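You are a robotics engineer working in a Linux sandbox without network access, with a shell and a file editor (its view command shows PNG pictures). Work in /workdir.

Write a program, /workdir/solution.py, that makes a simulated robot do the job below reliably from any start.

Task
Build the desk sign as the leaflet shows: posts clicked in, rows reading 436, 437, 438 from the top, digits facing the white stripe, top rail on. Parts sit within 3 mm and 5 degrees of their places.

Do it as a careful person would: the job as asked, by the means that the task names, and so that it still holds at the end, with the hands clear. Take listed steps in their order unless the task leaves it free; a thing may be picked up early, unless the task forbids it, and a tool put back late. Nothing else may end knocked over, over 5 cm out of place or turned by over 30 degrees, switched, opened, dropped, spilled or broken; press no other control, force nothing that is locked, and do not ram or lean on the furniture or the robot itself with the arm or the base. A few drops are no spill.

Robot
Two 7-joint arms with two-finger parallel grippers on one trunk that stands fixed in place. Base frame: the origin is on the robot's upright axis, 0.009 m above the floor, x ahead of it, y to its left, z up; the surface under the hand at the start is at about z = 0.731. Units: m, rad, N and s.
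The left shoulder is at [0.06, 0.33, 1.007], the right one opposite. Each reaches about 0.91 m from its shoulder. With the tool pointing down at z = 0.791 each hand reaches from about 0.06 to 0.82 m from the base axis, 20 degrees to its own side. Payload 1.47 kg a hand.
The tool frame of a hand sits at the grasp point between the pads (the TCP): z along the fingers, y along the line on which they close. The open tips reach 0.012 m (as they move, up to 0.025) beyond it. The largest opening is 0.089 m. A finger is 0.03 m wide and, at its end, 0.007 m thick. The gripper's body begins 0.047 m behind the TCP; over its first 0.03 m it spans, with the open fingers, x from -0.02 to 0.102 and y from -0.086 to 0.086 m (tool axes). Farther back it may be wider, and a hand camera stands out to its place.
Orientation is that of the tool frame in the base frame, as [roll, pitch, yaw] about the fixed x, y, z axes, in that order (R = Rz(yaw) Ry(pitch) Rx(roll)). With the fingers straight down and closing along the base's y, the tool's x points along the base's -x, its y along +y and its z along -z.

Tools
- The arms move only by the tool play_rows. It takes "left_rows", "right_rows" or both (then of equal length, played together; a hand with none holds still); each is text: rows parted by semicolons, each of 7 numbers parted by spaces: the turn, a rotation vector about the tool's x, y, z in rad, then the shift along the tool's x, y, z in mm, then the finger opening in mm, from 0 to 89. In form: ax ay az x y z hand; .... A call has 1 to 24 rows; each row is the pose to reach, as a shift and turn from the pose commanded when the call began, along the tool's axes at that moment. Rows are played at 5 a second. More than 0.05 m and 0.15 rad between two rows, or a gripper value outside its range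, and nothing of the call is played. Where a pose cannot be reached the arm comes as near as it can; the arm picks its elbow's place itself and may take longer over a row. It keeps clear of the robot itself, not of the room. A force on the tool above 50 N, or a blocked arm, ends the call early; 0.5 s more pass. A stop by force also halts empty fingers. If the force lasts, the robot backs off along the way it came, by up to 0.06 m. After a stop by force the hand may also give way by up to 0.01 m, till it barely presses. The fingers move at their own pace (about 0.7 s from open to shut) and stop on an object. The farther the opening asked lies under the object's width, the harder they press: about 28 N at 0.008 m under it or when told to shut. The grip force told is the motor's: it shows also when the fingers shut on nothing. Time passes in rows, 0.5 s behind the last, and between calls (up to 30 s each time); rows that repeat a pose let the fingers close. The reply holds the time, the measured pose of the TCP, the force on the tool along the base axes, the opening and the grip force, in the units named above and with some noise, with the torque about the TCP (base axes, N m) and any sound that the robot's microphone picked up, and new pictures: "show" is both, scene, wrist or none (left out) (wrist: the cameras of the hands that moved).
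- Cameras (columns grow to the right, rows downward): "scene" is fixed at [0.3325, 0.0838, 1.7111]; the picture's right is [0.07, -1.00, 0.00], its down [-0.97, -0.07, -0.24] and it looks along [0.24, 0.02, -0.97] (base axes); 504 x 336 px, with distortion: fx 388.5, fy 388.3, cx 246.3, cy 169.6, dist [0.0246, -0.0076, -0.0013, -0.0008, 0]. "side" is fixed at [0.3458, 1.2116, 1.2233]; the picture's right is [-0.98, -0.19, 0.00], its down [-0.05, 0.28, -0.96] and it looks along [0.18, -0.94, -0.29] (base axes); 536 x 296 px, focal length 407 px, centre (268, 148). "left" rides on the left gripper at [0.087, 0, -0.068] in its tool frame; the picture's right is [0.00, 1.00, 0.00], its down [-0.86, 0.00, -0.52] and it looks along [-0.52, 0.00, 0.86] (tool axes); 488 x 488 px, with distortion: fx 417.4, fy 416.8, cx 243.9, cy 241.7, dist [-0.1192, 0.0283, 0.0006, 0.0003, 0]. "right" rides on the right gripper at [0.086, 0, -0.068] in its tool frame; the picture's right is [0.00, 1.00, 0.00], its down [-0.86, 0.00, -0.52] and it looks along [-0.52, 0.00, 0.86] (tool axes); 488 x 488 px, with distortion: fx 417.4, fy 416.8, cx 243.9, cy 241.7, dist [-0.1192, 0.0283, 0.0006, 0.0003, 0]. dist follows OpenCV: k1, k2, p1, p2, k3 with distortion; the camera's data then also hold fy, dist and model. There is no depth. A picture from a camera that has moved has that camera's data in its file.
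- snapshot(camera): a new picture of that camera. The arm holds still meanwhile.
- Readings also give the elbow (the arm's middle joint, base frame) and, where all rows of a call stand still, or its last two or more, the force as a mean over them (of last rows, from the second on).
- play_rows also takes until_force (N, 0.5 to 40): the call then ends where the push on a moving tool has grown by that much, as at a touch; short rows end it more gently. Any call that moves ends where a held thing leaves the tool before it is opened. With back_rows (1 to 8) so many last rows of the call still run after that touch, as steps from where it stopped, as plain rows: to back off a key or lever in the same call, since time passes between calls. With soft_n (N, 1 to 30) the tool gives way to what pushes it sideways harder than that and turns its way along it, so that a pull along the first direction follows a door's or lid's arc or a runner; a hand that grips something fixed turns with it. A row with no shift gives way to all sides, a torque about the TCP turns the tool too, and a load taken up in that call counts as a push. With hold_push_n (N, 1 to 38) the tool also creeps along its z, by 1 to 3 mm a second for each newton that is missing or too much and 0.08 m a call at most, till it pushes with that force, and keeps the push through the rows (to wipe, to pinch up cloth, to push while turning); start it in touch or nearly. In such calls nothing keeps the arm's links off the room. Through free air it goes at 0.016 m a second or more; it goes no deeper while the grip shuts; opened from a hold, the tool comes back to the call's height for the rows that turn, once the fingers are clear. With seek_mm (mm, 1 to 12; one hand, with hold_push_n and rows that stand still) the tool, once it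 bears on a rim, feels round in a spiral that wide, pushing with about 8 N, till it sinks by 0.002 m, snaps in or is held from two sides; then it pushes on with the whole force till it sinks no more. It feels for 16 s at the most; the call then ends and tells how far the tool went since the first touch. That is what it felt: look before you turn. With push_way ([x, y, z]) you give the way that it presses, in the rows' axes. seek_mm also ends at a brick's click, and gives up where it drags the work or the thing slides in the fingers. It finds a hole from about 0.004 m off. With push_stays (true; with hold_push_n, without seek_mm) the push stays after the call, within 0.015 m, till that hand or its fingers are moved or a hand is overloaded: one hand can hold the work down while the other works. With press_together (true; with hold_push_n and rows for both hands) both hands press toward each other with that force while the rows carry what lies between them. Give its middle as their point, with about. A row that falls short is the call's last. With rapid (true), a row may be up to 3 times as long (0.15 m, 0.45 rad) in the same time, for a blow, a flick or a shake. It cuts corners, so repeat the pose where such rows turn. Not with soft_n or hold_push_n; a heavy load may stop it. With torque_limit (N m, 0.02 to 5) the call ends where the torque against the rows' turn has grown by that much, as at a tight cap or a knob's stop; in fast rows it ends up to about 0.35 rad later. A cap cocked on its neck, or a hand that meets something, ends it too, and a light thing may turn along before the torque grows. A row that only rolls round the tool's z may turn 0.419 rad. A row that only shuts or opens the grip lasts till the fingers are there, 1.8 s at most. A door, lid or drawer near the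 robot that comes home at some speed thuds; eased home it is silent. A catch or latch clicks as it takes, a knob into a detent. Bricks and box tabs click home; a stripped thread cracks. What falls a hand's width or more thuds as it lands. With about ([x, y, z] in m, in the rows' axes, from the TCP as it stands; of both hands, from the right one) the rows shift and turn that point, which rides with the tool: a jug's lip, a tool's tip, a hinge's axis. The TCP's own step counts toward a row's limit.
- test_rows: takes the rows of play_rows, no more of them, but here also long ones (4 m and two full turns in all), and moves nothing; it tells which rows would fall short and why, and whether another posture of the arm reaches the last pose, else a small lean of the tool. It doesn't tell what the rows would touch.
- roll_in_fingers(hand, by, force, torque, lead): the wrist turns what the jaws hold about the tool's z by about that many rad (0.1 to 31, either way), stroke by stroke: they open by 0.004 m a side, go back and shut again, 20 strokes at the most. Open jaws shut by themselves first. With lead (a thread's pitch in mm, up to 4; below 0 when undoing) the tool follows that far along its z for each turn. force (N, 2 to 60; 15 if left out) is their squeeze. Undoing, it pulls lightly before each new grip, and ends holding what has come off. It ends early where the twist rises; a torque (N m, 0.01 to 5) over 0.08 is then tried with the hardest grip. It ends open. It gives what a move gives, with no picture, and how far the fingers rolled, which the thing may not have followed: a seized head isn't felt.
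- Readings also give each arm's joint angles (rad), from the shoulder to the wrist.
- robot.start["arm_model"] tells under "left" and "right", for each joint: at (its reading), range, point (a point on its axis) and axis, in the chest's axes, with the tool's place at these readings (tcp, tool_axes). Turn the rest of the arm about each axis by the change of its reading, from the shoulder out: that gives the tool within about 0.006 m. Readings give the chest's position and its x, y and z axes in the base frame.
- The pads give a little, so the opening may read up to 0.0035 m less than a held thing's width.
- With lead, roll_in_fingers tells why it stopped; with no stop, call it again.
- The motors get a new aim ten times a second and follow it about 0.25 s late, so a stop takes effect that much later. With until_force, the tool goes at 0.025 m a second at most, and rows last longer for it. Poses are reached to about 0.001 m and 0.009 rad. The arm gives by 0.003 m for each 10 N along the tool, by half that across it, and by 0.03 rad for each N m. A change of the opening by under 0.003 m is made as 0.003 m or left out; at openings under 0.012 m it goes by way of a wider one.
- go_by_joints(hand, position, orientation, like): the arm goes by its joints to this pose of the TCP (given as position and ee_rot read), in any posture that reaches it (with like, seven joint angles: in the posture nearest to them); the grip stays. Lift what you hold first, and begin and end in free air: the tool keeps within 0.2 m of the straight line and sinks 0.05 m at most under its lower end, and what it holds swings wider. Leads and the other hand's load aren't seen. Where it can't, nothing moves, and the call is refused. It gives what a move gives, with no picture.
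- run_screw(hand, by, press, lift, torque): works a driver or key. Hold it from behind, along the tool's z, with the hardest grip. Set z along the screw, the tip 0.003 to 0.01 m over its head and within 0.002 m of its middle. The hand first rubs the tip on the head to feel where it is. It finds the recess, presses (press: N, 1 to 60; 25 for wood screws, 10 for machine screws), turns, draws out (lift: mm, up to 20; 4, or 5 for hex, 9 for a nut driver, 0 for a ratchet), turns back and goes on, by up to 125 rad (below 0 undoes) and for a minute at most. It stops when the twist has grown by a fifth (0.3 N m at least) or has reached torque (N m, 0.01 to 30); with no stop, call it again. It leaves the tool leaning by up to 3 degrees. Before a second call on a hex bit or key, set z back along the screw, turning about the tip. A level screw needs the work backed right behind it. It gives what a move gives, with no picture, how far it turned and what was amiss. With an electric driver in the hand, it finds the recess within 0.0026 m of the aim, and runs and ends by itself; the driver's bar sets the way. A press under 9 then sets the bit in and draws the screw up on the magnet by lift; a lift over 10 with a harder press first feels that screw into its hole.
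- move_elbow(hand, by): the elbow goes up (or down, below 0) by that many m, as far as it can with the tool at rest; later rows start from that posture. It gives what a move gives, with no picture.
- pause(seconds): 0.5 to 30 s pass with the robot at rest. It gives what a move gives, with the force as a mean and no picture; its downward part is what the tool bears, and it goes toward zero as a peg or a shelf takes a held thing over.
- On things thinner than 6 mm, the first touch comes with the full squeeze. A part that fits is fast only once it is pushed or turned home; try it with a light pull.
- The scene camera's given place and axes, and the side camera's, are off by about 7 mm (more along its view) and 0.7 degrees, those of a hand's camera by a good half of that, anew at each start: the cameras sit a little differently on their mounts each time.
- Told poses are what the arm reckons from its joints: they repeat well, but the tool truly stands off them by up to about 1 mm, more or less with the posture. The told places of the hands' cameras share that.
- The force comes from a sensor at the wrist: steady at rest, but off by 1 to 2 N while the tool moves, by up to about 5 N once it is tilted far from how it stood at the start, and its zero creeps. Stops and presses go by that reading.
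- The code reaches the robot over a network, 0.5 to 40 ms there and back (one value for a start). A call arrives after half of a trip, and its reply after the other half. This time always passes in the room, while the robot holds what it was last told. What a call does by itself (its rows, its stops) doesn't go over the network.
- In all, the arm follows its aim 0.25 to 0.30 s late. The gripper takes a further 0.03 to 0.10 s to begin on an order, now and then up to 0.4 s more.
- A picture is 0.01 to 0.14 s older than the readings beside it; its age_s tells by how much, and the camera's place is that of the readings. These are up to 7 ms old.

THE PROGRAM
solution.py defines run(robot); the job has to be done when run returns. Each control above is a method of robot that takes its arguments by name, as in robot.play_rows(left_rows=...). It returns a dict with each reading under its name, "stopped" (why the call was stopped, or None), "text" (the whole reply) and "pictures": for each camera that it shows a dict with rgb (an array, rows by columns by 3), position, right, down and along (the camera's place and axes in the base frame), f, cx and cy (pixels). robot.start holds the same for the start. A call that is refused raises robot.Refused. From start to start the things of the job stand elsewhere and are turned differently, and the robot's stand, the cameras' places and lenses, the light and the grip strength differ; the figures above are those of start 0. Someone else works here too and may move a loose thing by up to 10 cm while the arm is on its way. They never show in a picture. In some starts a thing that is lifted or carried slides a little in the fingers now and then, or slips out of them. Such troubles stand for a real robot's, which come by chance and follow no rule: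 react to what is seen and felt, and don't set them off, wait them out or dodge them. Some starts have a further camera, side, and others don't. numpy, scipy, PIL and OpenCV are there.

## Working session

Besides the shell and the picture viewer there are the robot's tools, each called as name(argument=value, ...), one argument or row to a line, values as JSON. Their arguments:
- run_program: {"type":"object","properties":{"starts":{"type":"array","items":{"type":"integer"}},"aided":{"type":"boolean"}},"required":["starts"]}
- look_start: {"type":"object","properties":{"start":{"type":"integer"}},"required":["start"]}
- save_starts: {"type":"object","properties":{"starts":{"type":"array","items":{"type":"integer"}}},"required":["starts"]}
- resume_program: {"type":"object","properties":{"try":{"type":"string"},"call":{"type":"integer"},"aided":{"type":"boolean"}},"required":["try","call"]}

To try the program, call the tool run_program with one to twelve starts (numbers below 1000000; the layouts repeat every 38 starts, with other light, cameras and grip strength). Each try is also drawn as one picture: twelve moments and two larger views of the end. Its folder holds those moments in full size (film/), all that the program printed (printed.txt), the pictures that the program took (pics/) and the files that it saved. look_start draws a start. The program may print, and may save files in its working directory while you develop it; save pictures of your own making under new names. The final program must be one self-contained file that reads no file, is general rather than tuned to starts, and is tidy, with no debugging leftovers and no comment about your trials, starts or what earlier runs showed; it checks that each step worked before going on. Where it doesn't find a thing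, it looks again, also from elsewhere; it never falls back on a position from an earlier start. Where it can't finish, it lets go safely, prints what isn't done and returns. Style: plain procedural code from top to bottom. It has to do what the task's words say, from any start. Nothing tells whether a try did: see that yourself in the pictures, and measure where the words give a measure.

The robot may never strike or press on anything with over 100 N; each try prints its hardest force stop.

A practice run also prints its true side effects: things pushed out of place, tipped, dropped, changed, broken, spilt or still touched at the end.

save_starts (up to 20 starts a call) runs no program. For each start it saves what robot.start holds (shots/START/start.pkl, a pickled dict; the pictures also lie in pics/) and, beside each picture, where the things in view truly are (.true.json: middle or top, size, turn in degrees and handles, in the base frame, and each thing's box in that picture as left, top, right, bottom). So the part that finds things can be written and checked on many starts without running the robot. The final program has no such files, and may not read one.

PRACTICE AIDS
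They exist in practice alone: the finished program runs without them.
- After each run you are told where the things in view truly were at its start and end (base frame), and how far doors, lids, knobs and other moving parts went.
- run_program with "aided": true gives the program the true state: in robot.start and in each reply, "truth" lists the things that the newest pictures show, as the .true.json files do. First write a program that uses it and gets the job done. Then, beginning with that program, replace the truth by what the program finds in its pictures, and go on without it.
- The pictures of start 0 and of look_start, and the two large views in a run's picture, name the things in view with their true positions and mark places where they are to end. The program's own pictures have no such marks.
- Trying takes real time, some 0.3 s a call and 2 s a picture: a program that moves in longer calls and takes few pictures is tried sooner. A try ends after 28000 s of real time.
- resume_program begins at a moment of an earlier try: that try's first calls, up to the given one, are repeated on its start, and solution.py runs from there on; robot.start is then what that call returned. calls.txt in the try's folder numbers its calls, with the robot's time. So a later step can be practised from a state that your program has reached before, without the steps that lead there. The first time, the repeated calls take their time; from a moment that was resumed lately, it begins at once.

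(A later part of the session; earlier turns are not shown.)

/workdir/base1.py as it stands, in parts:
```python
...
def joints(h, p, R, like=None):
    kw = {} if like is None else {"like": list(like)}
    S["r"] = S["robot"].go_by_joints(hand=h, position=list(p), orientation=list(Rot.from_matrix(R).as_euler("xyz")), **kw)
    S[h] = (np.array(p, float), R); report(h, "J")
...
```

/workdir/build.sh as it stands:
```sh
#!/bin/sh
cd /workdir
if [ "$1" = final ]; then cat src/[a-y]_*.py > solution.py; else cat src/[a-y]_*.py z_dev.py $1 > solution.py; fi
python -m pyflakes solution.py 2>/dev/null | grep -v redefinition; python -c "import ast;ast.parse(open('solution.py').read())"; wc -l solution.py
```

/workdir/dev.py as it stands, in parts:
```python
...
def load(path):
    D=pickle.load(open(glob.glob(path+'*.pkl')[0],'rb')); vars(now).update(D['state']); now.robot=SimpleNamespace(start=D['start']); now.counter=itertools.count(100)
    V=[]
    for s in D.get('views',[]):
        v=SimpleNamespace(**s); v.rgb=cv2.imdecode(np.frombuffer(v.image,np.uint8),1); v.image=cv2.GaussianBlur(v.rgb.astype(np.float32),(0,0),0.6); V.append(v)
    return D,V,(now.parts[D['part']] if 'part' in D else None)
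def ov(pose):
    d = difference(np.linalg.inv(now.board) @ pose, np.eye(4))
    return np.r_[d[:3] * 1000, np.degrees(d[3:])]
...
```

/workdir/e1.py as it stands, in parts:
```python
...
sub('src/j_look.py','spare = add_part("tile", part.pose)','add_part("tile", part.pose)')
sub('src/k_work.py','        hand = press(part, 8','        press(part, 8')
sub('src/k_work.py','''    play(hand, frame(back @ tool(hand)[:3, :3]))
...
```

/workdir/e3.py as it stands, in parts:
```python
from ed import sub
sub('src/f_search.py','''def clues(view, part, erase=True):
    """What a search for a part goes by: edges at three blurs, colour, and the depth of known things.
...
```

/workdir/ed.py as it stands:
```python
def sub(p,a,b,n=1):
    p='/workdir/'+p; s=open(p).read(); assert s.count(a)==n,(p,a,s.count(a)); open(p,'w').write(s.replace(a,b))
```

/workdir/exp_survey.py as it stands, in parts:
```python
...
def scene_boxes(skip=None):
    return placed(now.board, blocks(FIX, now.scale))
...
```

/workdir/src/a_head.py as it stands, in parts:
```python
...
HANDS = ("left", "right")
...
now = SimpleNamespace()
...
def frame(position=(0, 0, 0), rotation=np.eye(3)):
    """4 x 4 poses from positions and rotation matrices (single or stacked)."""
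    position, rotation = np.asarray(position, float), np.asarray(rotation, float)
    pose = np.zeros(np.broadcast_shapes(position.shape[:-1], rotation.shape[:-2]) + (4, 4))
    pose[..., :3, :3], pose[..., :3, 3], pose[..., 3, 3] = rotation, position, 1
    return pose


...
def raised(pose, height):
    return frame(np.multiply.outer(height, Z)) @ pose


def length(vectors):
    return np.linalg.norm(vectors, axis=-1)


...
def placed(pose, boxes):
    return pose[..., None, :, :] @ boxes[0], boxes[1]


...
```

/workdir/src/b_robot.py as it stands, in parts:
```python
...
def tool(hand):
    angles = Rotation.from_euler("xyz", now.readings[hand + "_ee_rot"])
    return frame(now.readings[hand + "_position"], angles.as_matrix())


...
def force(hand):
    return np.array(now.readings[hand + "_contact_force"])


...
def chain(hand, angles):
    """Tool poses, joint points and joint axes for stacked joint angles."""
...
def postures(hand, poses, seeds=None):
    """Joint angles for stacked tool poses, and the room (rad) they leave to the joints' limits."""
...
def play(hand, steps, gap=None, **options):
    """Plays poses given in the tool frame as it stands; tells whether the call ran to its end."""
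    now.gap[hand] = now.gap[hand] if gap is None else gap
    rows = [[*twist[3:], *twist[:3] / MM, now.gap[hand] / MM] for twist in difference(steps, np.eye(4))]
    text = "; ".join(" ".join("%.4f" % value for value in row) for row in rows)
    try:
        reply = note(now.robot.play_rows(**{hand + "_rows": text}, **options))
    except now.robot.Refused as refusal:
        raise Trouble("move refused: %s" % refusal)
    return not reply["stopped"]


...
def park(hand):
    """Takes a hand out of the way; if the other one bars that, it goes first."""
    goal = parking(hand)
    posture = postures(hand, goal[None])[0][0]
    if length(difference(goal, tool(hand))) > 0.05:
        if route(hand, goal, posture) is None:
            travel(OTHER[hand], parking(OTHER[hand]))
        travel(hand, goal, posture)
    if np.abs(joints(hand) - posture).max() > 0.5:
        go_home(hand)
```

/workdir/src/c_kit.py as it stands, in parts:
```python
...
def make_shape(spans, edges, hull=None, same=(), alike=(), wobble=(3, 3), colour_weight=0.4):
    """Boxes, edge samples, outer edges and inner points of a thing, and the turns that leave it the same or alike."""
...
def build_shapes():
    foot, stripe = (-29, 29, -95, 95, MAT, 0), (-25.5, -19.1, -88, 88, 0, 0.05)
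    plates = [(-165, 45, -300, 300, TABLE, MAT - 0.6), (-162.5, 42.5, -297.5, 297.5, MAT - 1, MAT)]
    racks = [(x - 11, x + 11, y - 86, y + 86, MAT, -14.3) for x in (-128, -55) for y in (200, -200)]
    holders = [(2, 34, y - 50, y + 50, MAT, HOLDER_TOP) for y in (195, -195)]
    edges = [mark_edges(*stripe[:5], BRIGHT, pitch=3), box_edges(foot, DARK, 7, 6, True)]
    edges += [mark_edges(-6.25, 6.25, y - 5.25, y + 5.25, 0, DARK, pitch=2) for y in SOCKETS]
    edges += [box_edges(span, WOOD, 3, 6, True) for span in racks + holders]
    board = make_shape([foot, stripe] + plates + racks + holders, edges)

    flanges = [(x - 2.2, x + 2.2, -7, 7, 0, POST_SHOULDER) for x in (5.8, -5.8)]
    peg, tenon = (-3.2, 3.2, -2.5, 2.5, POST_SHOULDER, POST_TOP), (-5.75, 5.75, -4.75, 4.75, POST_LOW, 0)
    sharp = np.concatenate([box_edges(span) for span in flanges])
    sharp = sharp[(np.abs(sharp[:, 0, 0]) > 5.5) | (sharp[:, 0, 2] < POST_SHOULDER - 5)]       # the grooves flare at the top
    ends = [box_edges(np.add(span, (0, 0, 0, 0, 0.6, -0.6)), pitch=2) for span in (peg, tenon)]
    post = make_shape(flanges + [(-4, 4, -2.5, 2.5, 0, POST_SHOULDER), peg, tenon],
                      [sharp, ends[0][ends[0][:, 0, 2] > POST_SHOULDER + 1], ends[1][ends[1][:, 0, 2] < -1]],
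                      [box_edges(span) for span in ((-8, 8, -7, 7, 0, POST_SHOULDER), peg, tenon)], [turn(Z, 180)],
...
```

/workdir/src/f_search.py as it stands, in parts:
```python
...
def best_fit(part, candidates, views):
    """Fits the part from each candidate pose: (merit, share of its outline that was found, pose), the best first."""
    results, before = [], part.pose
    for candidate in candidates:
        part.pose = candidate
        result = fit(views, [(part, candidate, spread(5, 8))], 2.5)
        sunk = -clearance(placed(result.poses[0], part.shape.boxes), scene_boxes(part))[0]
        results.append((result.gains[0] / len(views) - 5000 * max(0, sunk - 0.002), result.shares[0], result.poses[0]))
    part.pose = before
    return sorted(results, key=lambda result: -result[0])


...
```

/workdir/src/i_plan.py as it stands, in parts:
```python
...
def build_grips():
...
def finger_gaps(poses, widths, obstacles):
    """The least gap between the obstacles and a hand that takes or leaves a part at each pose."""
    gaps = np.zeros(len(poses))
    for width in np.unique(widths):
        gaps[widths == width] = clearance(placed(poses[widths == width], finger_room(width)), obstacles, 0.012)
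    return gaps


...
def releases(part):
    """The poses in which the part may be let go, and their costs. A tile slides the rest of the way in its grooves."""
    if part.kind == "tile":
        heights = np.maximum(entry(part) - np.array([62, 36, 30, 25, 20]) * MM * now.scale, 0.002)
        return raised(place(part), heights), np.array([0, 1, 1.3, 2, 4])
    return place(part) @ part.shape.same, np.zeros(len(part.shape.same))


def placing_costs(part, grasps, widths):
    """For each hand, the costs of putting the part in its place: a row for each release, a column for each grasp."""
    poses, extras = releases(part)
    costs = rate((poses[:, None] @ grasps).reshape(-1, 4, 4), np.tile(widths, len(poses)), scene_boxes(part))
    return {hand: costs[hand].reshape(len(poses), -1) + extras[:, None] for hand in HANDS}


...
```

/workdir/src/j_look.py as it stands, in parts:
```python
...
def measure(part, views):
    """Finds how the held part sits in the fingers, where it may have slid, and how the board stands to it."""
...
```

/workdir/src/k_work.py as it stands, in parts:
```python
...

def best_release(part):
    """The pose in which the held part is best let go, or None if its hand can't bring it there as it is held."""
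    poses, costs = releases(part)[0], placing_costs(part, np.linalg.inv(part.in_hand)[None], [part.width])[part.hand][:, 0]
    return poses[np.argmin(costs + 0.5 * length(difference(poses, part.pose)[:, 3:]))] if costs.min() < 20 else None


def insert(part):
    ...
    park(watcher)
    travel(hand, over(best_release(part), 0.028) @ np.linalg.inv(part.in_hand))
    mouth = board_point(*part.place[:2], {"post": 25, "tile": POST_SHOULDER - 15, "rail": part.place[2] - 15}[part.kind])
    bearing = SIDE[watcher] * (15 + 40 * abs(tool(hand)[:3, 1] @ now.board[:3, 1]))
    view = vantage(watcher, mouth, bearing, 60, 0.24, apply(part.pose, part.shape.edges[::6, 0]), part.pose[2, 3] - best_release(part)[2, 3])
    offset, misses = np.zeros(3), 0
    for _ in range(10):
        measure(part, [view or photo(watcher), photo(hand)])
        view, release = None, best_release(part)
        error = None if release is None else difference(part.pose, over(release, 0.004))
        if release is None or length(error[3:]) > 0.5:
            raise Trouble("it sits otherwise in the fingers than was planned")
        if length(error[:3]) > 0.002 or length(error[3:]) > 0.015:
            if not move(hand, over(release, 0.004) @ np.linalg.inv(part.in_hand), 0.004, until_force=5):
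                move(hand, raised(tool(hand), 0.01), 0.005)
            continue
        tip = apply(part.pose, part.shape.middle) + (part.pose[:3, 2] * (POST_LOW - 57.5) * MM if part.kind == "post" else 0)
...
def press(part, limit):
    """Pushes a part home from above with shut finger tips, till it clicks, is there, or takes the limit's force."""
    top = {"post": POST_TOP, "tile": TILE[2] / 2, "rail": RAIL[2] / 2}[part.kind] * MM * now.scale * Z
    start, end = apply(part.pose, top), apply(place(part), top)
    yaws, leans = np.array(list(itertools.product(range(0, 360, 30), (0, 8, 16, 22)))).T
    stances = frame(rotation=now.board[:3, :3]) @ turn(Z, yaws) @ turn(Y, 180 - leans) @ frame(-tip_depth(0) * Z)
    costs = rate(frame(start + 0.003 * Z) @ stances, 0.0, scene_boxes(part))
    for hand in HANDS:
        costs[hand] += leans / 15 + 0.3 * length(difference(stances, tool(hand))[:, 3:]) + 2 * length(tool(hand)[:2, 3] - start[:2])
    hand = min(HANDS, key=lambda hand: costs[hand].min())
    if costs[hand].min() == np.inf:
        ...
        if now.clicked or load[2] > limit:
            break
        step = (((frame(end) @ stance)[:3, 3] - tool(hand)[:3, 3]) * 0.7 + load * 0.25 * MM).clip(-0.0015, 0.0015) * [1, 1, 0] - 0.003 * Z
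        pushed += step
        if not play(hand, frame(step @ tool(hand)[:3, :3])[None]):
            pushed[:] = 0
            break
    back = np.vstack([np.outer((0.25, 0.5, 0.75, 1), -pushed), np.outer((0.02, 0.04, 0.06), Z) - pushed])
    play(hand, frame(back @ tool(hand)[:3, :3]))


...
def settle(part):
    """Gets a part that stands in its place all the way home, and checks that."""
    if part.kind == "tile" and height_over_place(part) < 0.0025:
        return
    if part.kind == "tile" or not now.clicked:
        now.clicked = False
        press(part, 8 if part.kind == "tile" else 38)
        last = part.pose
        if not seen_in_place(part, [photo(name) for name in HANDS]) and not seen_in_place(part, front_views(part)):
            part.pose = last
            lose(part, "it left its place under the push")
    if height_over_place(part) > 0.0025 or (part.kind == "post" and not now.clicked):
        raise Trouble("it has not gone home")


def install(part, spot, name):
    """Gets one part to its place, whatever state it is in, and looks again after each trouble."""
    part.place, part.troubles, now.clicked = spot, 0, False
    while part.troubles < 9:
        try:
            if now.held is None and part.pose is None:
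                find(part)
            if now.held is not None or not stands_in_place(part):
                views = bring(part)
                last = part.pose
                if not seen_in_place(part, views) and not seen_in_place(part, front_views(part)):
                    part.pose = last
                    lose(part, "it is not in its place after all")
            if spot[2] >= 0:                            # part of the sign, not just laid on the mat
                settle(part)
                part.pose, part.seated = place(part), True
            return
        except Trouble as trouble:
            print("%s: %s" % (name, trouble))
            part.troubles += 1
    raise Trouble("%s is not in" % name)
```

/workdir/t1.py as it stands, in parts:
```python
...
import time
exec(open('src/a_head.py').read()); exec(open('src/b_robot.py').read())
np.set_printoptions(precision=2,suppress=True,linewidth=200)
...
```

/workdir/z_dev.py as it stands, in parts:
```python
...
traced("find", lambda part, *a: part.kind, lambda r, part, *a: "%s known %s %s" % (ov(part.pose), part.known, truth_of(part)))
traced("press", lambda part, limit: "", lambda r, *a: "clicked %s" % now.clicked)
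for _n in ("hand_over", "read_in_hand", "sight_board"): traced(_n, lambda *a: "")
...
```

```bash
cd /workdir && sed -n '/==== the top rail/,$p' runs/016_start12/log.txt | grep -v "  step" | cut -c1-235 ; for s in 8 17 22; do echo; sed -n '/==== the top rail/,$p' runs/016_start$s/log.txt | grep -v "  step" | grep -e heard -e seen_in -e measure -e slide_to | cut -c1-200; done; grep -B6 -A3 "fell short" runs/016_start22/log.txt | cut -c1-250; grep -h heard runs/016*/log.txt | cut -c14-50 | sed 's/.*heard/heard/; s/\].*//' | sort | uniq -c
```

```text
 832.7 c408  >install ==== the top rail
 832.7 c408    <rank_grasps [(1.8, 'left', array([ 0.,  0., 23.]), [0.0, -0.0, -1.0], [0.0, 1.0, -0.0])] cpu 1.4
 848.0 c413    >close_in left look [98.6] [-179.4   -5.9  -18.    21.2   -2.5 -170.9] est-true [-1.8  0.7 -0.1] tilt 20
 852.7 c415     <slide_to True left [ 0.2  0.2 -0.8  3.3  3.5  0.1] F [-0.7 -0.7 -0.2] cpu 0.0
 853.7 c416    <close_in width 23.7 of 23.1 cpu 0.0
 866.4 c423    <measure d052 moved [-0.1 -0.1 -0.3  3.3  0.1  0.1] at [  1.1  -0.  172.6  -5.   -0.  179.8] fits [(105, 0.77, 0.81), (139, 0.91, 0.8), (59, 0.64, 0.81)] est-true [-1.   0.2  0.3] tilt 5 cpu 1.0
 869.6 c426    <measure d053 moved [-0.2  0.2 -0.   1.4 -0.1 -0.1] at [   0.2   -0.3  147.7    2.6   -0.2 -179.9] fits [(136, 0.9, 0.78), (140, 0.91, 0.78)] est-true [-0.8  0.   0.5] tilt 2 cpu 0.9
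 869.6 c426    !bring it sits otherwise in the fingers than was planned
 906.4 c436    <measure d054 moved [ 0.6  0.4  0.5 -0.2 -0.  -0.2] at [  1.2   1.  171.3   0.1  -0.5  -0.2] fits [(110, 0.9, 0.77), (74, 0.8, 0.77)] est-true [-0.3  0.   0.1] tilt 0 cpu 0.9
 909.2 c439    <measure d055 moved [-0.1  0.3  0.3 -0.1  0.1 -0.1] at [ -0.4   0.  147.3   0.1   0.1   0.4] fits [(131, 0.9, 0.76), (102, 0.79, 0.76)] est-true [ 0.5 -0.1  0. ] tilt 0 cpu 0.8
 912.2 c440    <slide_to True left [-0.6  0.5 -1.9 -0.2  2.  -1. ] F [-0.4 -0.6  2. ] cpu 0.0
 916.1 c444   <seen_in_place d056 True [  0.2  -0.3 135.2  -0.1  -0.5   0.1] [95.1] est-true [ 0.2 -0.4  0. ] tilt 0 cpu 0.6
 916.1 c444    >press 
 923.0 c447      reply ['stopped in row 12 (left hand): the force on the tool changed by as much as was asked; the commanded pose now l'] [-0.7 -0.9  0.1] [ 0.7 -0.2 -0.8]
 923.0 c447     <slide_to False left [-0.7 -0.  -2.4  0.2 -0.9  0.9] F [-0.7 -0.9  0.1] cpu 0.0
 932.9 c458    <press clicked False cpu 0.2
 932.9 c460    <seen_in_place d057 True [  0.   -0.2 135.3  -0.   -0.5   0.2] [96.2] est-true [-0.1 -0.3  0.1] tilt 0 cpu 0.6
 932.9 c460  <install est-true [-0.1 -0.1  0.2] tilt 0 cpu 8.8
 959.4 c466  end

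 935.5 c475     <slide_to True left [-0.7  0.5 -0.2 -5.2  1.9  2.1] F [ 0.3  0.  -0.2] cpu 0.0
 947.2 c482    <measure d064 moved [ 0.8  0.4 -1.6  0.3  0.2 -0.5] at [ -0.6  -1.7 162.9  -0.6 179.5  -0.7] fits [(126, 0.82, 0.82), (2, 0.42, 0.78), (-18, 0.23, 0.78)] est-true [-0.5  0.6  0.1] tilt 
 950.3 c485    <measure d065 moved [ 0.  -0.1 -0.3  0.   0.  -0. ] at [  0.3  -0.  138.6   0.2 179.5  -0.1] fits [(155, 0.93, 0.82), (-9, 0.29, 0.79), (-11, 0.29, 0.78)] est-true [-0.4  0.5 -0.3] tilt
 953.8 c486    <slide_to True left [-0.5  0.3 -2.4 -0.7 -6.  -0.6] F [-0.5  0.4  2.6] cpu 0.0
 957.7 c490   <seen_in_place d066 True [  0.3  -0.1 126.7   0.    0.1  -0.1] [91.] est-true [-0.5  1.4 -0.2] tilt 0 cpu 0.6
 969.6 c494     <slide_to False left [-0.6  0.8 -7.   3.6  5.2  1.9] F [-0.4  0.2  0.3] cpu 0.0
 980.8 c509    <seen_in_place d067 True [  0.5   0.3 125.    0.5   0.2   0.1] [91.9] est-true [-0.2  0.8 -1.9] tilt 0 cpu 0.5

 883.0 c531     <slide_to True left [ 0.1 -0.5  0.4 -1.5 -4.8  5. ] F [ 0.9 -0.1 -0.4] cpu 0.0
 901.5 c540    <measure d083 moved [ 0.9  0.4  0.3 -0.5  0.3  0.1] at [ -0.4   1.3 159.2   0.3 179.4   0.1] fits [(119, 0.88, 0.81), (10, 0.44, 0.82), (3, 0.36, 0.72)] est-true [ 0.5 -0.2  0.2] tilt 1
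 904.3 c543    <measure d084 moved [ 0.   0.4 -0.2 -0.  -0.  -0. ] at [   0.5    0.2  135.9   -0.3 -179.9    0.2] fits [(137, 0.95, 0.8), (7, 0.38, 0.76), (-7, 0.32, 0.82)] est-true [ 0.6 -0.3 -0. ] t
 907.4 c544    <slide_to True left [-0.2 -0.3 -2.  -2.1  2.8 -1.2] F [-0.2 -0.6  2. ] cpu 0.0
 911.2 c548   <seen_in_place d085 True [  0.7   0.6 126.3   1.6  -4.2  -0.2] [70.1] est-true [0.7 1.1 2.3] tilt 0 cpu 0.6
 923.4 c552     <slide_to False left [-0.1 -0.6 -6.8 -1.8  7.1  2. ] F [ 0.4 -0.7 -0.1] cpu 0.0
 935.0 c568    <seen_in_place d086 True [  0.4   0.2 124.5  -0.   -0.7  -0.1] [77.6] est-true [0.4 0.7 0.6] tilt 0 cpu 0.5

 786.5 c407     <slide_to True left [-0.3 -0.1  0.4 -2.3  1.6 -1.7] F [0.2 0.8 1.2] cpu 0.0
 798.9 c415    <measure d048 moved [-0.3 -0.1 -0.1  0.1 -0.2  0.1] at [  -0.4   -0.4  165.5   -0.2 -179.9   -0.2] fits [(103, 0.96, 0.8), (28, 0.54, 0.8)] est-true [0.4 1.1 0.2] tilt 0 cpu 0.9
 801.7 c418    <measure d049 moved [ 0.2 -0.  -0.1  0.2  0.1  0.1] at [  0.5  -0.5 142.4   0.2 179.9   0.1] fits [(134, 0.9, 0.8), (5, 0.37, 0.8), (-4, 0.34, 0.81)] est-true [0.1 1.2 0. ] tilt 0 cpu 1
 805.0 c419    <slide_to True left [-0.2 -0.5 -2.3 -0.   2.1 -0.6] F [0.2 1.  2.7] cpu 0.0
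 809.6 c423   <seen_in_place d050 True [  0.3   0.3 130.2   0.   -0.3  -0. ] [94.9] est-true [-0.1  1.1 -0.1] tilt 0 cpu 0.5
 822.1 c427     <slide_to False left [-0.7 -0.1 -5.3 -1.9 -6.1  0.3] F [ 0.2 -0.2  1.4] cpu 0.0
 833.4 c442    <seen_in_place d051 True [  0.4   0.1 130.3   0.1  -0.5   0.1] [92.1] est-true [ 1.   0.9 -0.1] tilt 0 cpu 0.5
 358.8 c169    <slide_to True left [ 0.1  0.  -4.1 -0.   1.   0.3] F [-1.6  0.5  4.5] cpu 0.0
 363.2 c173   <seen_in_place d018 True [  0.3 -75.8  -1.2   0.    0.1   0.6] [87.3] est-true [-0.1  0.7 -2.5] tilt 0 cpu 0.4
 363.2 c173    >press 
 369.2 c175     step right [ -0.1 -95.  191.4] [-1.   0.7  0.4]
 375.4 c177     reply ['right hand out of reach, approached as far as the arm can: row 1 (row 1: joint 1 at its end (1 is at the shoul'] [ 0.3 -0.1  0.2] [-1.  -0.4  0.3]
 375.4 c177     step right [ -5.8 -86.6 185.3] [-1.  -0.4  0.3]
 375.4 c177     !press the right hand fell short
 375.4 c177    !settle the right hand fell short
 375.4 c177    >press 
 380.6 c178     reply ['right hand out of reach, approached as far as the arm can: row 22 (row 22: joint 1 at its end (1 is at the sho'] [0.4 0.  0.5] [-1.4  0.1  0.4]
 382.1 c180      reply ['right hand out of reach, approached as far as the arm can: row 1 (row 1: joint 1 at its end (1 is at the shoul'] [ 0.2 -0.2  0.5] [-1.3  0.   0.3]
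     24 heard: snap'
      2 heard: thud'
```

```bash
cd /workdir && sed -n '/==== the 8 of 438/,/==== the 4 of 437/p' runs/016_start8/log.txt | grep -v "  step" | cut -c1-235; sed -n '/==== the rail, out/,/==== post 2/p' runs/016_start8/log.txt | grep -v "  step" | cut -c1-235;  grep -A14 '!settle the right hand fell short' runs/016_start22/log.txt | cut -c1-250; grep -l thud runs/016*/log.txt; grep -B3 thud runs/016_start{0,12,17,22,38}/log.txt | cut -c1-250; python - <<'EOF'
exec(open('dev.py').read())
D,V,part=load('runs/016_start22/d018'); print(joints('right'),postures('right',tool('right')[None]),np.array(now.robot.start['arm_model']['right']['range']).T)
D,V,part=load('runs/016_start22/d019'); print(joints('right'),postures('right',tool('right')[None]),ov(tool('right')),tool('right')[:3,:3])
D,V,part=load('runs/016_start12/d053'); build_grips(); measure(part,V); print(placing_costs(part, np.linalg.inv(part.in_hand)[None], [part.width]))
P=releases(part)[0]@np.linalg.inv(part.in_hand); print(postures('left',P),postures('left',raised(P,0.06))[1],finger_gaps(P,np.full(4,part.width),scene_boxes(part)),joints('left'))
EOF
```

```text
 531.9 c281  >install ==== the 8 of 438
 531.9 c281    <rank_grasps [(3.1, 'right', array([ 0., -5., 27.]), [0.0, 0.26, -0.97], [0.0, -0.97, -0.26])] cpu 0.3
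 548.6 c286    >close_in right look [79.5] [-125.6 -195.8   -1.9   -0.1    0.3   -0.7] est-true [-0.4  1.6  0.3] tilt 0
 553.3 c288     <slide_to True left [-0.3  0.  -0.2 -1.3 -1.8 -3.9] F [-0.1  0.3 -0.4] cpu 0.0
 554.2 c289    <close_in width 5.9 of 5.9 cpu 0.0
 557.4 c291    reply ['stopped in row 2 (right hand): the held thing left the tool; the commanded pose is now the measured one'] [-0.1 -0.9 -0.1] [-0.3  0.3 -0.4]
 557.4 c291    !bring it slipped out of the fingers
 557.4 c291   >find tile
 572.4 c296    >search d039
 572.4 c296    <search [(40, 0.84, array([-103., -236.,  -13.,    4.,  106.,   -6.])), (25, 0.86, array([-103., -235.,  -16.,    3.,   97.,   -7.])), (10, 0.6, array([-102., -235.,  -11.,   59.,   93.,  -86.]))] cpu 2.6
 590.5 c302    >search d040
 590.5 c302    <search [(47, 0.93, array([-102., -236.,  -14.,    5.,  106.,   -5.])), (12, 0.64, array([-103., -236.,  -15.,    4.,   93.,   -5.])), (10, 0.52, array([-102., -234.,  -14.,   63.,   81.,  -89.]))] cpu 1.5
 590.5 c302   <find [-102.5 -235.7  -13.5    4.7  105.5   -5.5] known True est-true [0.1 0.8 0.5] tilt 103 cpu 6.1
 590.5 c302    <rank_grasps [(18.9, 'right', array([-23.,   0., -13.]), [1.0, 0.0, 0.0], [-0.0, 0.0, 1.0])] cpu 0.7
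 598.3 c304    >close_in right look [74.3] [-102.9 -236.1  -13.7    4.6  104.1   -5.8] est-true [-0.4  0.4  0.4] tilt 103
 603.1 c306     <slide_to True left [ 0.8 -0.1  0.1 -3.6  0.5  6.1] F [-0.5  0.2  0.1] cpu 0.0
 604.7 c307    <close_in width 43.3 of 43.2 cpu 0.0
 606.4 c308    >hand_over 
 606.4 c308     <rank_grasps [(5.8, 'left', array([ 0., 12., 22.]), [0.0, -0.71, -0.71], [0.0, -0.71, 0.71])] cpu 0.4
 618.5 c313     <measure d041 moved [ 0.5  0.  -0.2  0.2  2.2  0. ] at [-110.4   31.   169.5    2.8   67.1   55.6] fits [(69, 0.96, 0.86), (69, 0.96, 0.86)] est-true [-0.4  0.8 -0.1] tilt 65 cpu 0.7
 618.5 c313     >close_in left look [96.1] [-110.4   31.   169.5    2.8   67.1   55.6] est-true [-0.4  0.8 -0.1] tilt 65
 624.0 c315      <slide_to True left [-0.6 -0.4  0.1 -3.2  4.2 -1.5] F [-0.1 -0.5 -0.3] cpu 0.0
 625.1 c316     <close_in width 5.9 of 5.9 cpu 0.0
 642.0 c323    <measure d042 moved [ 0.6  0.4 -0.4 -0.   0.  -0.1] at [ -1.  -49.5 175.3  -0.    0.2  -0.1] fits [(33, 0.93, 0.88), (7, 0.48, 0.88)] est-true [-0.4 -0.   0.4] tilt 0 cpu 0.7
 644.8 c326    <measure d043 moved [ 0.4  0.3 -0.1  0.1 -0.2  0.5] at [ -0.7 -49.4 150.2   0.2  -0.2  -0.4] fits [(31, 0.91, 0.88), (10, 0.54, 0.88), (30, 0.89, 0.88)] est-true [-1.   1.   0.4] tilt 0 cpu 0.8
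 649.3 c327    <slide_to True left [-0.3 -0.2  0.2 -0.2 -1.4 -0.6] F [-0.1 -0.5 -0.4] cpu 0.0
 653.2 c331   <seen_in_place d044 True [  0.  -49.1  19.6  -0.   -0.   -0. ] False est-true [-0.4  0.4 -0.2] tilt 0 cpu 0.5
 653.2 c331  <install est-true [-0.4  0.4 -0.2] tilt 0 cpu 14.3
 653.2 c331  >install ==== the 4 of 437
 375.4 c177    !settle the right hand fell short
 375.4 c177    >press 
 380.6 c178     reply ['right hand out of reach, approached as far as the arm can: row 22 (row 22: joint 1 at its end (1 is at the sho'] [0.4 0.  0.5] [-1.4  0.1  0.4]
 382.1 c180      reply ['right hand out of reach, approached as far as the arm can: row 1 (row 1: joint 1 at its end (1 is at the shoul'] [ 0.2 -0.2  0.5] [-1.3  0.   0.3]
 382.1 c180     <slide_to True left [ -0.5   1.1 -22.5   7.3  51.9 -20.7] F [-1.3  0.   0.3] cpu 0.0
 382.9 c181     step right [ -5.3 -72.4 169.8] [-1.1  0.2  0.3]
 383.7 c182     step right [ -5.6 -72.5 167.5] [-0.8  0.2  0.5]
 384.5 c183     step right [ -5.7 -72.2 164. ] [-0.8  0.   0.3]
 385.2 c184     step right [ -6.1 -72.2 160.6] [-1.1  0.2  0.3]
 386.0 c185     step right [ -6.  -72.1 157.7] [-1.3 -0.3  0. ]
 386.8 c186     step right [ -5.9 -72.3 155.4] [-1.1  0.   0.3]
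 387.6 c187     step right [ -5.9 -72.  153.9] [-1.   0.4  3.1]
 388.4 c188     step right [ -5.3 -72.2 153.5] [-1.2  0.5  6.8]
 389.1 c189     step right [ -6.1 -71.8 153.4] [-1.1  0.   9.6]
 389.9 c190     step right [ -5.4 -71.1 153.3] [-1.4  0.2 13.3]
runs/016_start22/log.txt
runs/016_start8/log.txt
runs/016_start22/log.txt- 509.4 c260    <measure d027 moved [-1.   0.3 -0.2 -0.1 -0.3  0. ] at [  0.5 -50.7 178.2  -0.3   0.2   0.1] fits [(49, 0.84, 0.8), (9, 0.47, 0.8)] est-true [0.5 0.2 0.9] tilt 0 cpu 0.6
runs/016_start22/log.txt- 512.0 c263    <measure d028 moved [ 0.3  0.  -0.1 -0.1  0.3 -0.1] at [  0.3 -50.6 155.2   0.3  -0.3   0.3] fits [(49, 0.84, 0.8), (16, 0.55, 0.8)] est-true [0.3 0.4 0.9] tilt 0 cpu 0.7
runs/016_start22/log.txt- 517.0 c264    <slide_to True left [-0.5 -0.2  0.7  0.   0.   0. ] F [-0.1  0.9  0.9] cpu 0.0
runs/016_start22/log.txt: 517.9 c265    reply ['heard: thud'] [-0.2  1.1  1. ] [-2.   0.3  0.9]
[ 3.   -0.95 -2.16  1.14 -0.55  1.24 -0.89] (array([[ 0.61,  0.75, -0.35,  1.15,  0.51,  1.23, -1.39]]), array([0.65])) [[-3.05 -2.02 -3.05 -0.05 -3.05 -1.66 -3.05]
 [ 3.05  2.06  3.05  3.16  3.05  3.11  3.05]]
[ 3.06 -1.25 -1.54  1.17 -1.62  1.71 -1.58] (array([[ 0.84,  0.7 , -0.4 ,  1.25, -0.02,  1.05, -2.08]]), array([0.75])) [ -4.97 -73.37 176.01  40.36 156.31  -5.09] [[-0.83  0.48  0.29]
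 [ 0.46  0.88 -0.14]
 [-0.32  0.02 -0.95]]
{'left': array([[0.44],
       [ inf],
       [ inf],
       [2.35]]), 'right': array([[inf],
       [inf],
       [inf],
       [inf]])}
(array([[ 0.73,  0.6 , -0.39,  1.38,  0.19,  1.13,  2.01],
       [-3.03, -2.02,  1.52,  0.5 ,  1.6 , -1.66, -2.39],
       [ 0.27,  2.06, -0.38,  0.5 , -2.86,  2.13, -2.15],
       [ 0.64,  0.76, -0.39,  1.08,  0.31,  1.42, -1.18]]), array([ 0.88, -1.  , -1.  ,  0.58])) [ 0.74 -1.   -1.    0.37] [ 0.01 -0.17 -0.17  0.01] [ 0.76  0.77 -0.59  1.11  0.42  1.42 -1.23]
```

```bash
cd /workdir && cat > t13.py <<'EOF'
exec(open('dev.py').read())
for f in sorted(glob.glob('runs/016_start22/d0*.pkl'))[:22:1]+sorted(glob.glob('runs/016_start38/d0*seen.pkl'))[::2]:
    D=pickle.load(open(f,'rb')); vars(now).update(D['state']); now.robot=SimpleNamespace(start=D['start'])
    if 'measure' in f and int(f.split('/d')[1][:3])%2: continue
    print(f[9:27],*[ (joints(h)[:3], postures(h,tool(h)[None])[0][0][:3], ((np.array(now.readings[h+'_elbow'])-chain(h,postures(h,tool(h)[None])[0])[1][0,3])*1000).round()) for h in HANDS])
m=now.robot.start['arm_model']['right']; print(m['axis'][0],m['point'])
EOF
python t13.py | sed 's/array//g'
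```

```text
start22/d001_surve (([ 0.45, -0.9 , -0.46]), ([ 0.45, -0.9 , -0.46]), ([ 0., -1.,  1.])) (([-0.04, -0.78, -0.2 ]), ([ 0.45, -0.91, -0.47]), ([  1., 106.,  27.]))
start22/d002_searc (([ 0.45, -0.9 , -0.46]), ([ 0.45, -0.9 , -0.46]), ([ 0., -1.,  1.])) (([-0.04, -0.78, -0.2 ]), ([ 0.45, -0.91, -0.47]), ([  1., 106.,  27.]))
start22/d003_searc (([ 1.38,  0.43, -1.09]), ([ 0.77,  0.24, -0.4 ]), ([-25., -68., -17.])) (([ 0.45, -0.89, -0.46]), ([ 0.46, -0.89, -0.46]), ([-1.,  2.,  0.]))
start22/d004_measu (([ 0.84,  0.85, -0.85]), ([ 0.61,  0.72, -0.4 ]), ([-10., -40., -19.])) (([ 0.79,  0.46, -0.18]), ([ 1.28,  0.56, -0.57]), ([ 50., -58.,  14.]))
start22/d006_seen. (([ 0.82,  0.82, -0.84]), ([ 0.6,  0.7, -0.4]), ([ -8., -37., -18.])) (([ 0.79,  0.46, -0.18]), ([ 1.28,  0.56, -0.57]), ([ 49., -57.,  14.]))
start22/d007_seen. (([ 0.77,  0.83, -0.81]), ([ 0.59,  0.73, -0.41]), ([ -6., -29., -15.])) (([ 0.79,  0.46, -0.18]), ([ 1.28,  0.56, -0.57]), ([ 49., -57.,  14.]))
start22/d008_measu (([ 0.82,  0.77, -0.85]), ([ 0.57,  0.64, -0.41]), ([ -8., -43., -19.])) (([ 1.46,  0.77, -0.97]), ([ 1.4 ,  0.67, -0.73]), ([ -3.,  17., -17.]))
start22/d010_seen. (([ 0.81,  0.75, -0.84]), ([ 0.57,  0.63, -0.42]), ([ -7., -41., -18.])) (([ 1.46,  0.77, -0.97]), ([ 1.4 ,  0.67, -0.73]), ([ -2.,  16., -16.]))
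start22/d011_seen. (([ 0.75,  0.75, -0.81]), ([ 0.55,  0.65, -0.42]), ([ -4., -33., -14.])) (([ 1.46,  0.77, -0.97]), ([ 1.4 ,  0.67, -0.73]), ([ -2.,  16., -16.]))
start22/d012_measu (([ 0.8 ,  0.12, -0.61]), ([ 0.64,  0.1 , -0.44]), ([-1., -5., -1.])) (([ 0.93,  0.82, -0.56]), ([ 0.82,  0.78, -0.37]), ([-9., 16., -7.]))
start22/d014_seen. (([ 0.8 ,  0.12, -0.61]), ([ 0.63,  0.1 , -0.44]), ([-1., -5., -1.])) (([ 0.98,  0.74, -0.57]), ([ 0.86,  0.7 , -0.37]), ([-10.,  17.,  -6.]))
start22/d015_seen. (([ 0.73,  0.71, -0.55]), ([ 0.63,  0.68, -0.39]), ([ -4., -14.,  -5.])) (([ 0.92, -1.11, -0.61]), ([ 0.46, -0.88, -0.46]), ([  42., -104.,  -53.]))
start22/d016_measu (([ 1.34,  0.4 , -0.75]), ([ 1.  ,  0.33, -0.39]), ([-24., -31.,  -8.])) (([ 3.06, -0.97, -2.21]), ([ 0.62,  0.8 , -0.34]), ([  53., -106.,  -29.]))
start22/d018_seen. (([ 1.34,  0.4 , -0.75]), ([ 1.  ,  0.33, -0.39]), ([-23., -31.,  -7.])) (([ 3.  , -0.95, -2.16]), ([ 0.61,  0.75, -0.35]), ([  53., -113.,  -32.]))
start22/d019_seen. (([ 0.78, -1.04, -0.57]), ([ 0.46, -0.9 , -0.46]), ([ 24.,  73., -33.])) (([ 3.06, -1.25, -1.54]), ([ 0.84,  0.7 , -0.4 ]), ([ 116., -125., -100.]))
start22/d020_measu (([ 0.57,  0.67, -0.4 ]), ([ 0.58,  0.68, -0.41]), ([0., 1., 1.])) (([ 1.36, -0.25, -0.6 ]), ([ 1.31, -0.24, -0.54]), ([ 3., -4., -0.]))
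start22/d022_measu (([ 0.57,  0.67, -0.39]), ([ 0.58,  0.68, -0.41]), ([-0.,  2.,  0.])) (([ 1.36, -0.25, -0.6 ]), ([ 1.31, -0.24, -0.54]), ([ 4., -3., -0.]))
start38/d006_seen. (([ 0.77,  0.71, -0.66]), ([ 0.61,  0.65, -0.41]), ([ -5., -25., -10.])) (([ 0.77,  0.45, -0.21]), ([ 1.06,  0.47, -0.42]), ([ 29., -28.,   1.]))
start38/d010_seen. (([ 0.72,  0.66, -0.66]), ([ 0.56,  0.6 , -0.42]), ([ -5., -25.,  -8.])) (([ 1.  ,  0.54, -0.34]), ([ 1.07,  0.54, -0.39]), ([ 9., -8.,  2.]))
start38/d014_seen. (([ 0.8 ,  0.42, -0.42]), ([ 0.78,  0.42, -0.39]), ([-1., -2., -0.])) (([ 0.64,  0.29, -0.27]), ([ 0.71,  0.3 , -0.34]), ([ 2., -5.,  1.]))
start38/d018_seen. (([ 1.14,  0.24, -0.62]), ([ 0.89,  0.21, -0.39]), ([-10., -16.,  -2.])) (([ 0.53,  0.69, -0.12]), ([ 0.67,  0.72, -0.34]), ([  9., -20.,   4.]))
start38/d022_seen. (([ 0.99,  0.95, -1.23]), ([ 0.58,  0.62, -0.41]), ([-10., -84., -54.])) (([0.45, 0.38, 0.09]), ([ 0.79,  0.4 , -0.3 ]), ([ 16., -30.,   3.]))
start38/d028_seen. (([ 1.  ,  1.02, -1.16]), ([ 0.67,  0.75, -0.39]), ([-16., -62., -45.])) (([ 1.24, -0.49, -0.65]), ([ 1.18, -0.47, -0.56]), ([ 6., -9., -4.]))
start38/d034_seen. (([ 1.01,  0.96, -1.18]), ([ 0.63,  0.67, -0.4 ]), ([-14., -73., -49.])) (([ 0.58,  0.37, -0.29]), ([ 0.65,  0.38, -0.37]), ([ 2., -6.,  1.]))
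start38/d040_seen. (([ 0.87,  0.82, -1.14]), ([ 0.47,  0.55, -0.41]), ([  1., -76., -40.])) (([ 0.84,  0.32, -0.16]), ([ 1.04,  0.33, -0.35]), ([ 12., -13.,   1.]))
start38/d046_seen. (([ 0.97,  0.99, -1.14]), ([ 0.66,  0.75, -0.39]), ([-14., -57., -40.])) (([ 1.4 , -0.55, -0.9 ]), ([ 1.19, -0.47, -0.56]), ([ 28., -35., -15.]))
start38/d050_seen. (([ 1.25,  0.18, -0.75]), ([ 0.91,  0.15, -0.4 ]), ([ -9., -16.,  -2.])) (([ 0.51, -0.92, -0.48]), ([ 0.46, -0.9 , -0.46]), ([  2., -12.,  -5.]))
[0.0, 0.0, 1.0] [[0.06, -0.33, 0.0], [0.06, -0.33, 0.0], [0.0328, -0.3479, 0.2912], [0.0782, -0.3222, 0.297], [0.3833, -0.1485, 0.295], [0.3833, -0.1485, 0.295], [0.4493, -0.1108, 0.198]]
```

```bash
cd /workdir && cat > e5.py <<'EOF'
from ed import sub
sub('src/c_kit.py','''    board = make_shape([foot, stripe] + plates + racks + holders, edges)
''','''    walls = [(x, x + 7, *rest) for x0, x1, *rest in racks for x in (x0, x1 - 7)]
    board = make_shape([foot, stripe] + plates + walls + holders, edges)
''')
sub('src/f_search.py','''    results, before = [], part.pose
''','''    results, before = [], part.pose
    body = [boxes[:3] for boxes in part.shape.boxes]            # a post without its peg and tenon
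''')
sub('src/f_search.py','placed(result.poses[0], part.shape.boxes), scene_boxes(part))[0]','placed(result.poses[0], body), scene_boxes(part))[0]')
sub('src/b_robot.py','    return not reply["stopped"]\n','    return not reply["stopped"] and "out of reach" not in reply["text"]\n')
sub('src/b_robot.py','np.abs(joints(hand) - posture).max() > 0.5:','np.abs(joints(hand) - posture).max() > 0.25:')
sub('src/k_work.py','def best_release(part):','def best_release(part, reluctance=0.5):')
sub('src/k_work.py','costs + 0.5 * length(','costs + reluctance * length(')
sub('src/k_work.py','view, release = None, best_release(part)','view, release = None, best_release(part, 5)')
sub('src/k_work.py','''    """Pushes a part home from above with shut finger tips, till it clicks, is there, or takes the limit's force."""
''','''    """Pushes a part from above with shut finger tips till it clicks or takes the limit's force; tells how high it was left."""
''')
sub('src/k_work.py','''    play(hand, frame(back @ tool(hand)[:3, :3]))
''','''    height = tool(hand)[2, 3] - (frame(end) @ stance)[2, 3]
    play(hand, frame(back @ tool(hand)[:3, :3]))
    return height
''')
sub('src/k_work.py','''        press(part, 8 if part.kind == "tile" else 38)
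''','''        felt = press(part, {"post": (38, 43), "tile": (8, 12), "rail": (15, 38)}[part.kind][part.pressed > 0])
        part.pressed += 1
''')
sub('src/k_work.py','''            print("%s: %s" % (name, trouble))
            part.troubles += 1
''','''            print("%s: %s" % (name, trouble))
            part.troubles += 1
            stand_back()
''')
sub('src/k_work.py','def install(part, spot, name):','''def stand_back():
    """Parks both hands, so that the next go starts afresh; tells whether that worked."""
    parked = True
    for hand in HANDS:
        try:
            park(hand)
        except Trouble as trouble:
            print("standing back: %s" % trouble)
            parked = False
    return parked


def install(part, spot, name):''')
sub('src/k_work.py','part.place, part.troubles, now.clicked = spot, 0, False','part.place, part.troubles, part.pressed, now.clicked = spot, 0, 0, False')
sub('z_dev.py','"clicked %s" % now.clicked','"clicked %s felt %.1f" % (now.clicked, r * 1000)')
EOF
python e5.py; ./build.sh; cat > lg.sh <<'EOF'
#!/bin/sh
# lg.sh run from to
sed -n "/==== $2/,/==== ${3:-zzz}/p" /workdir/runs/$1/log.txt | grep -v "  step" | grep -v "changed by as much as was asked; the" | sed 's/array//g' | cut -c1-${4:-230}
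EOF
chmod +x lg.sh
```

```text
1774 solution.py
```

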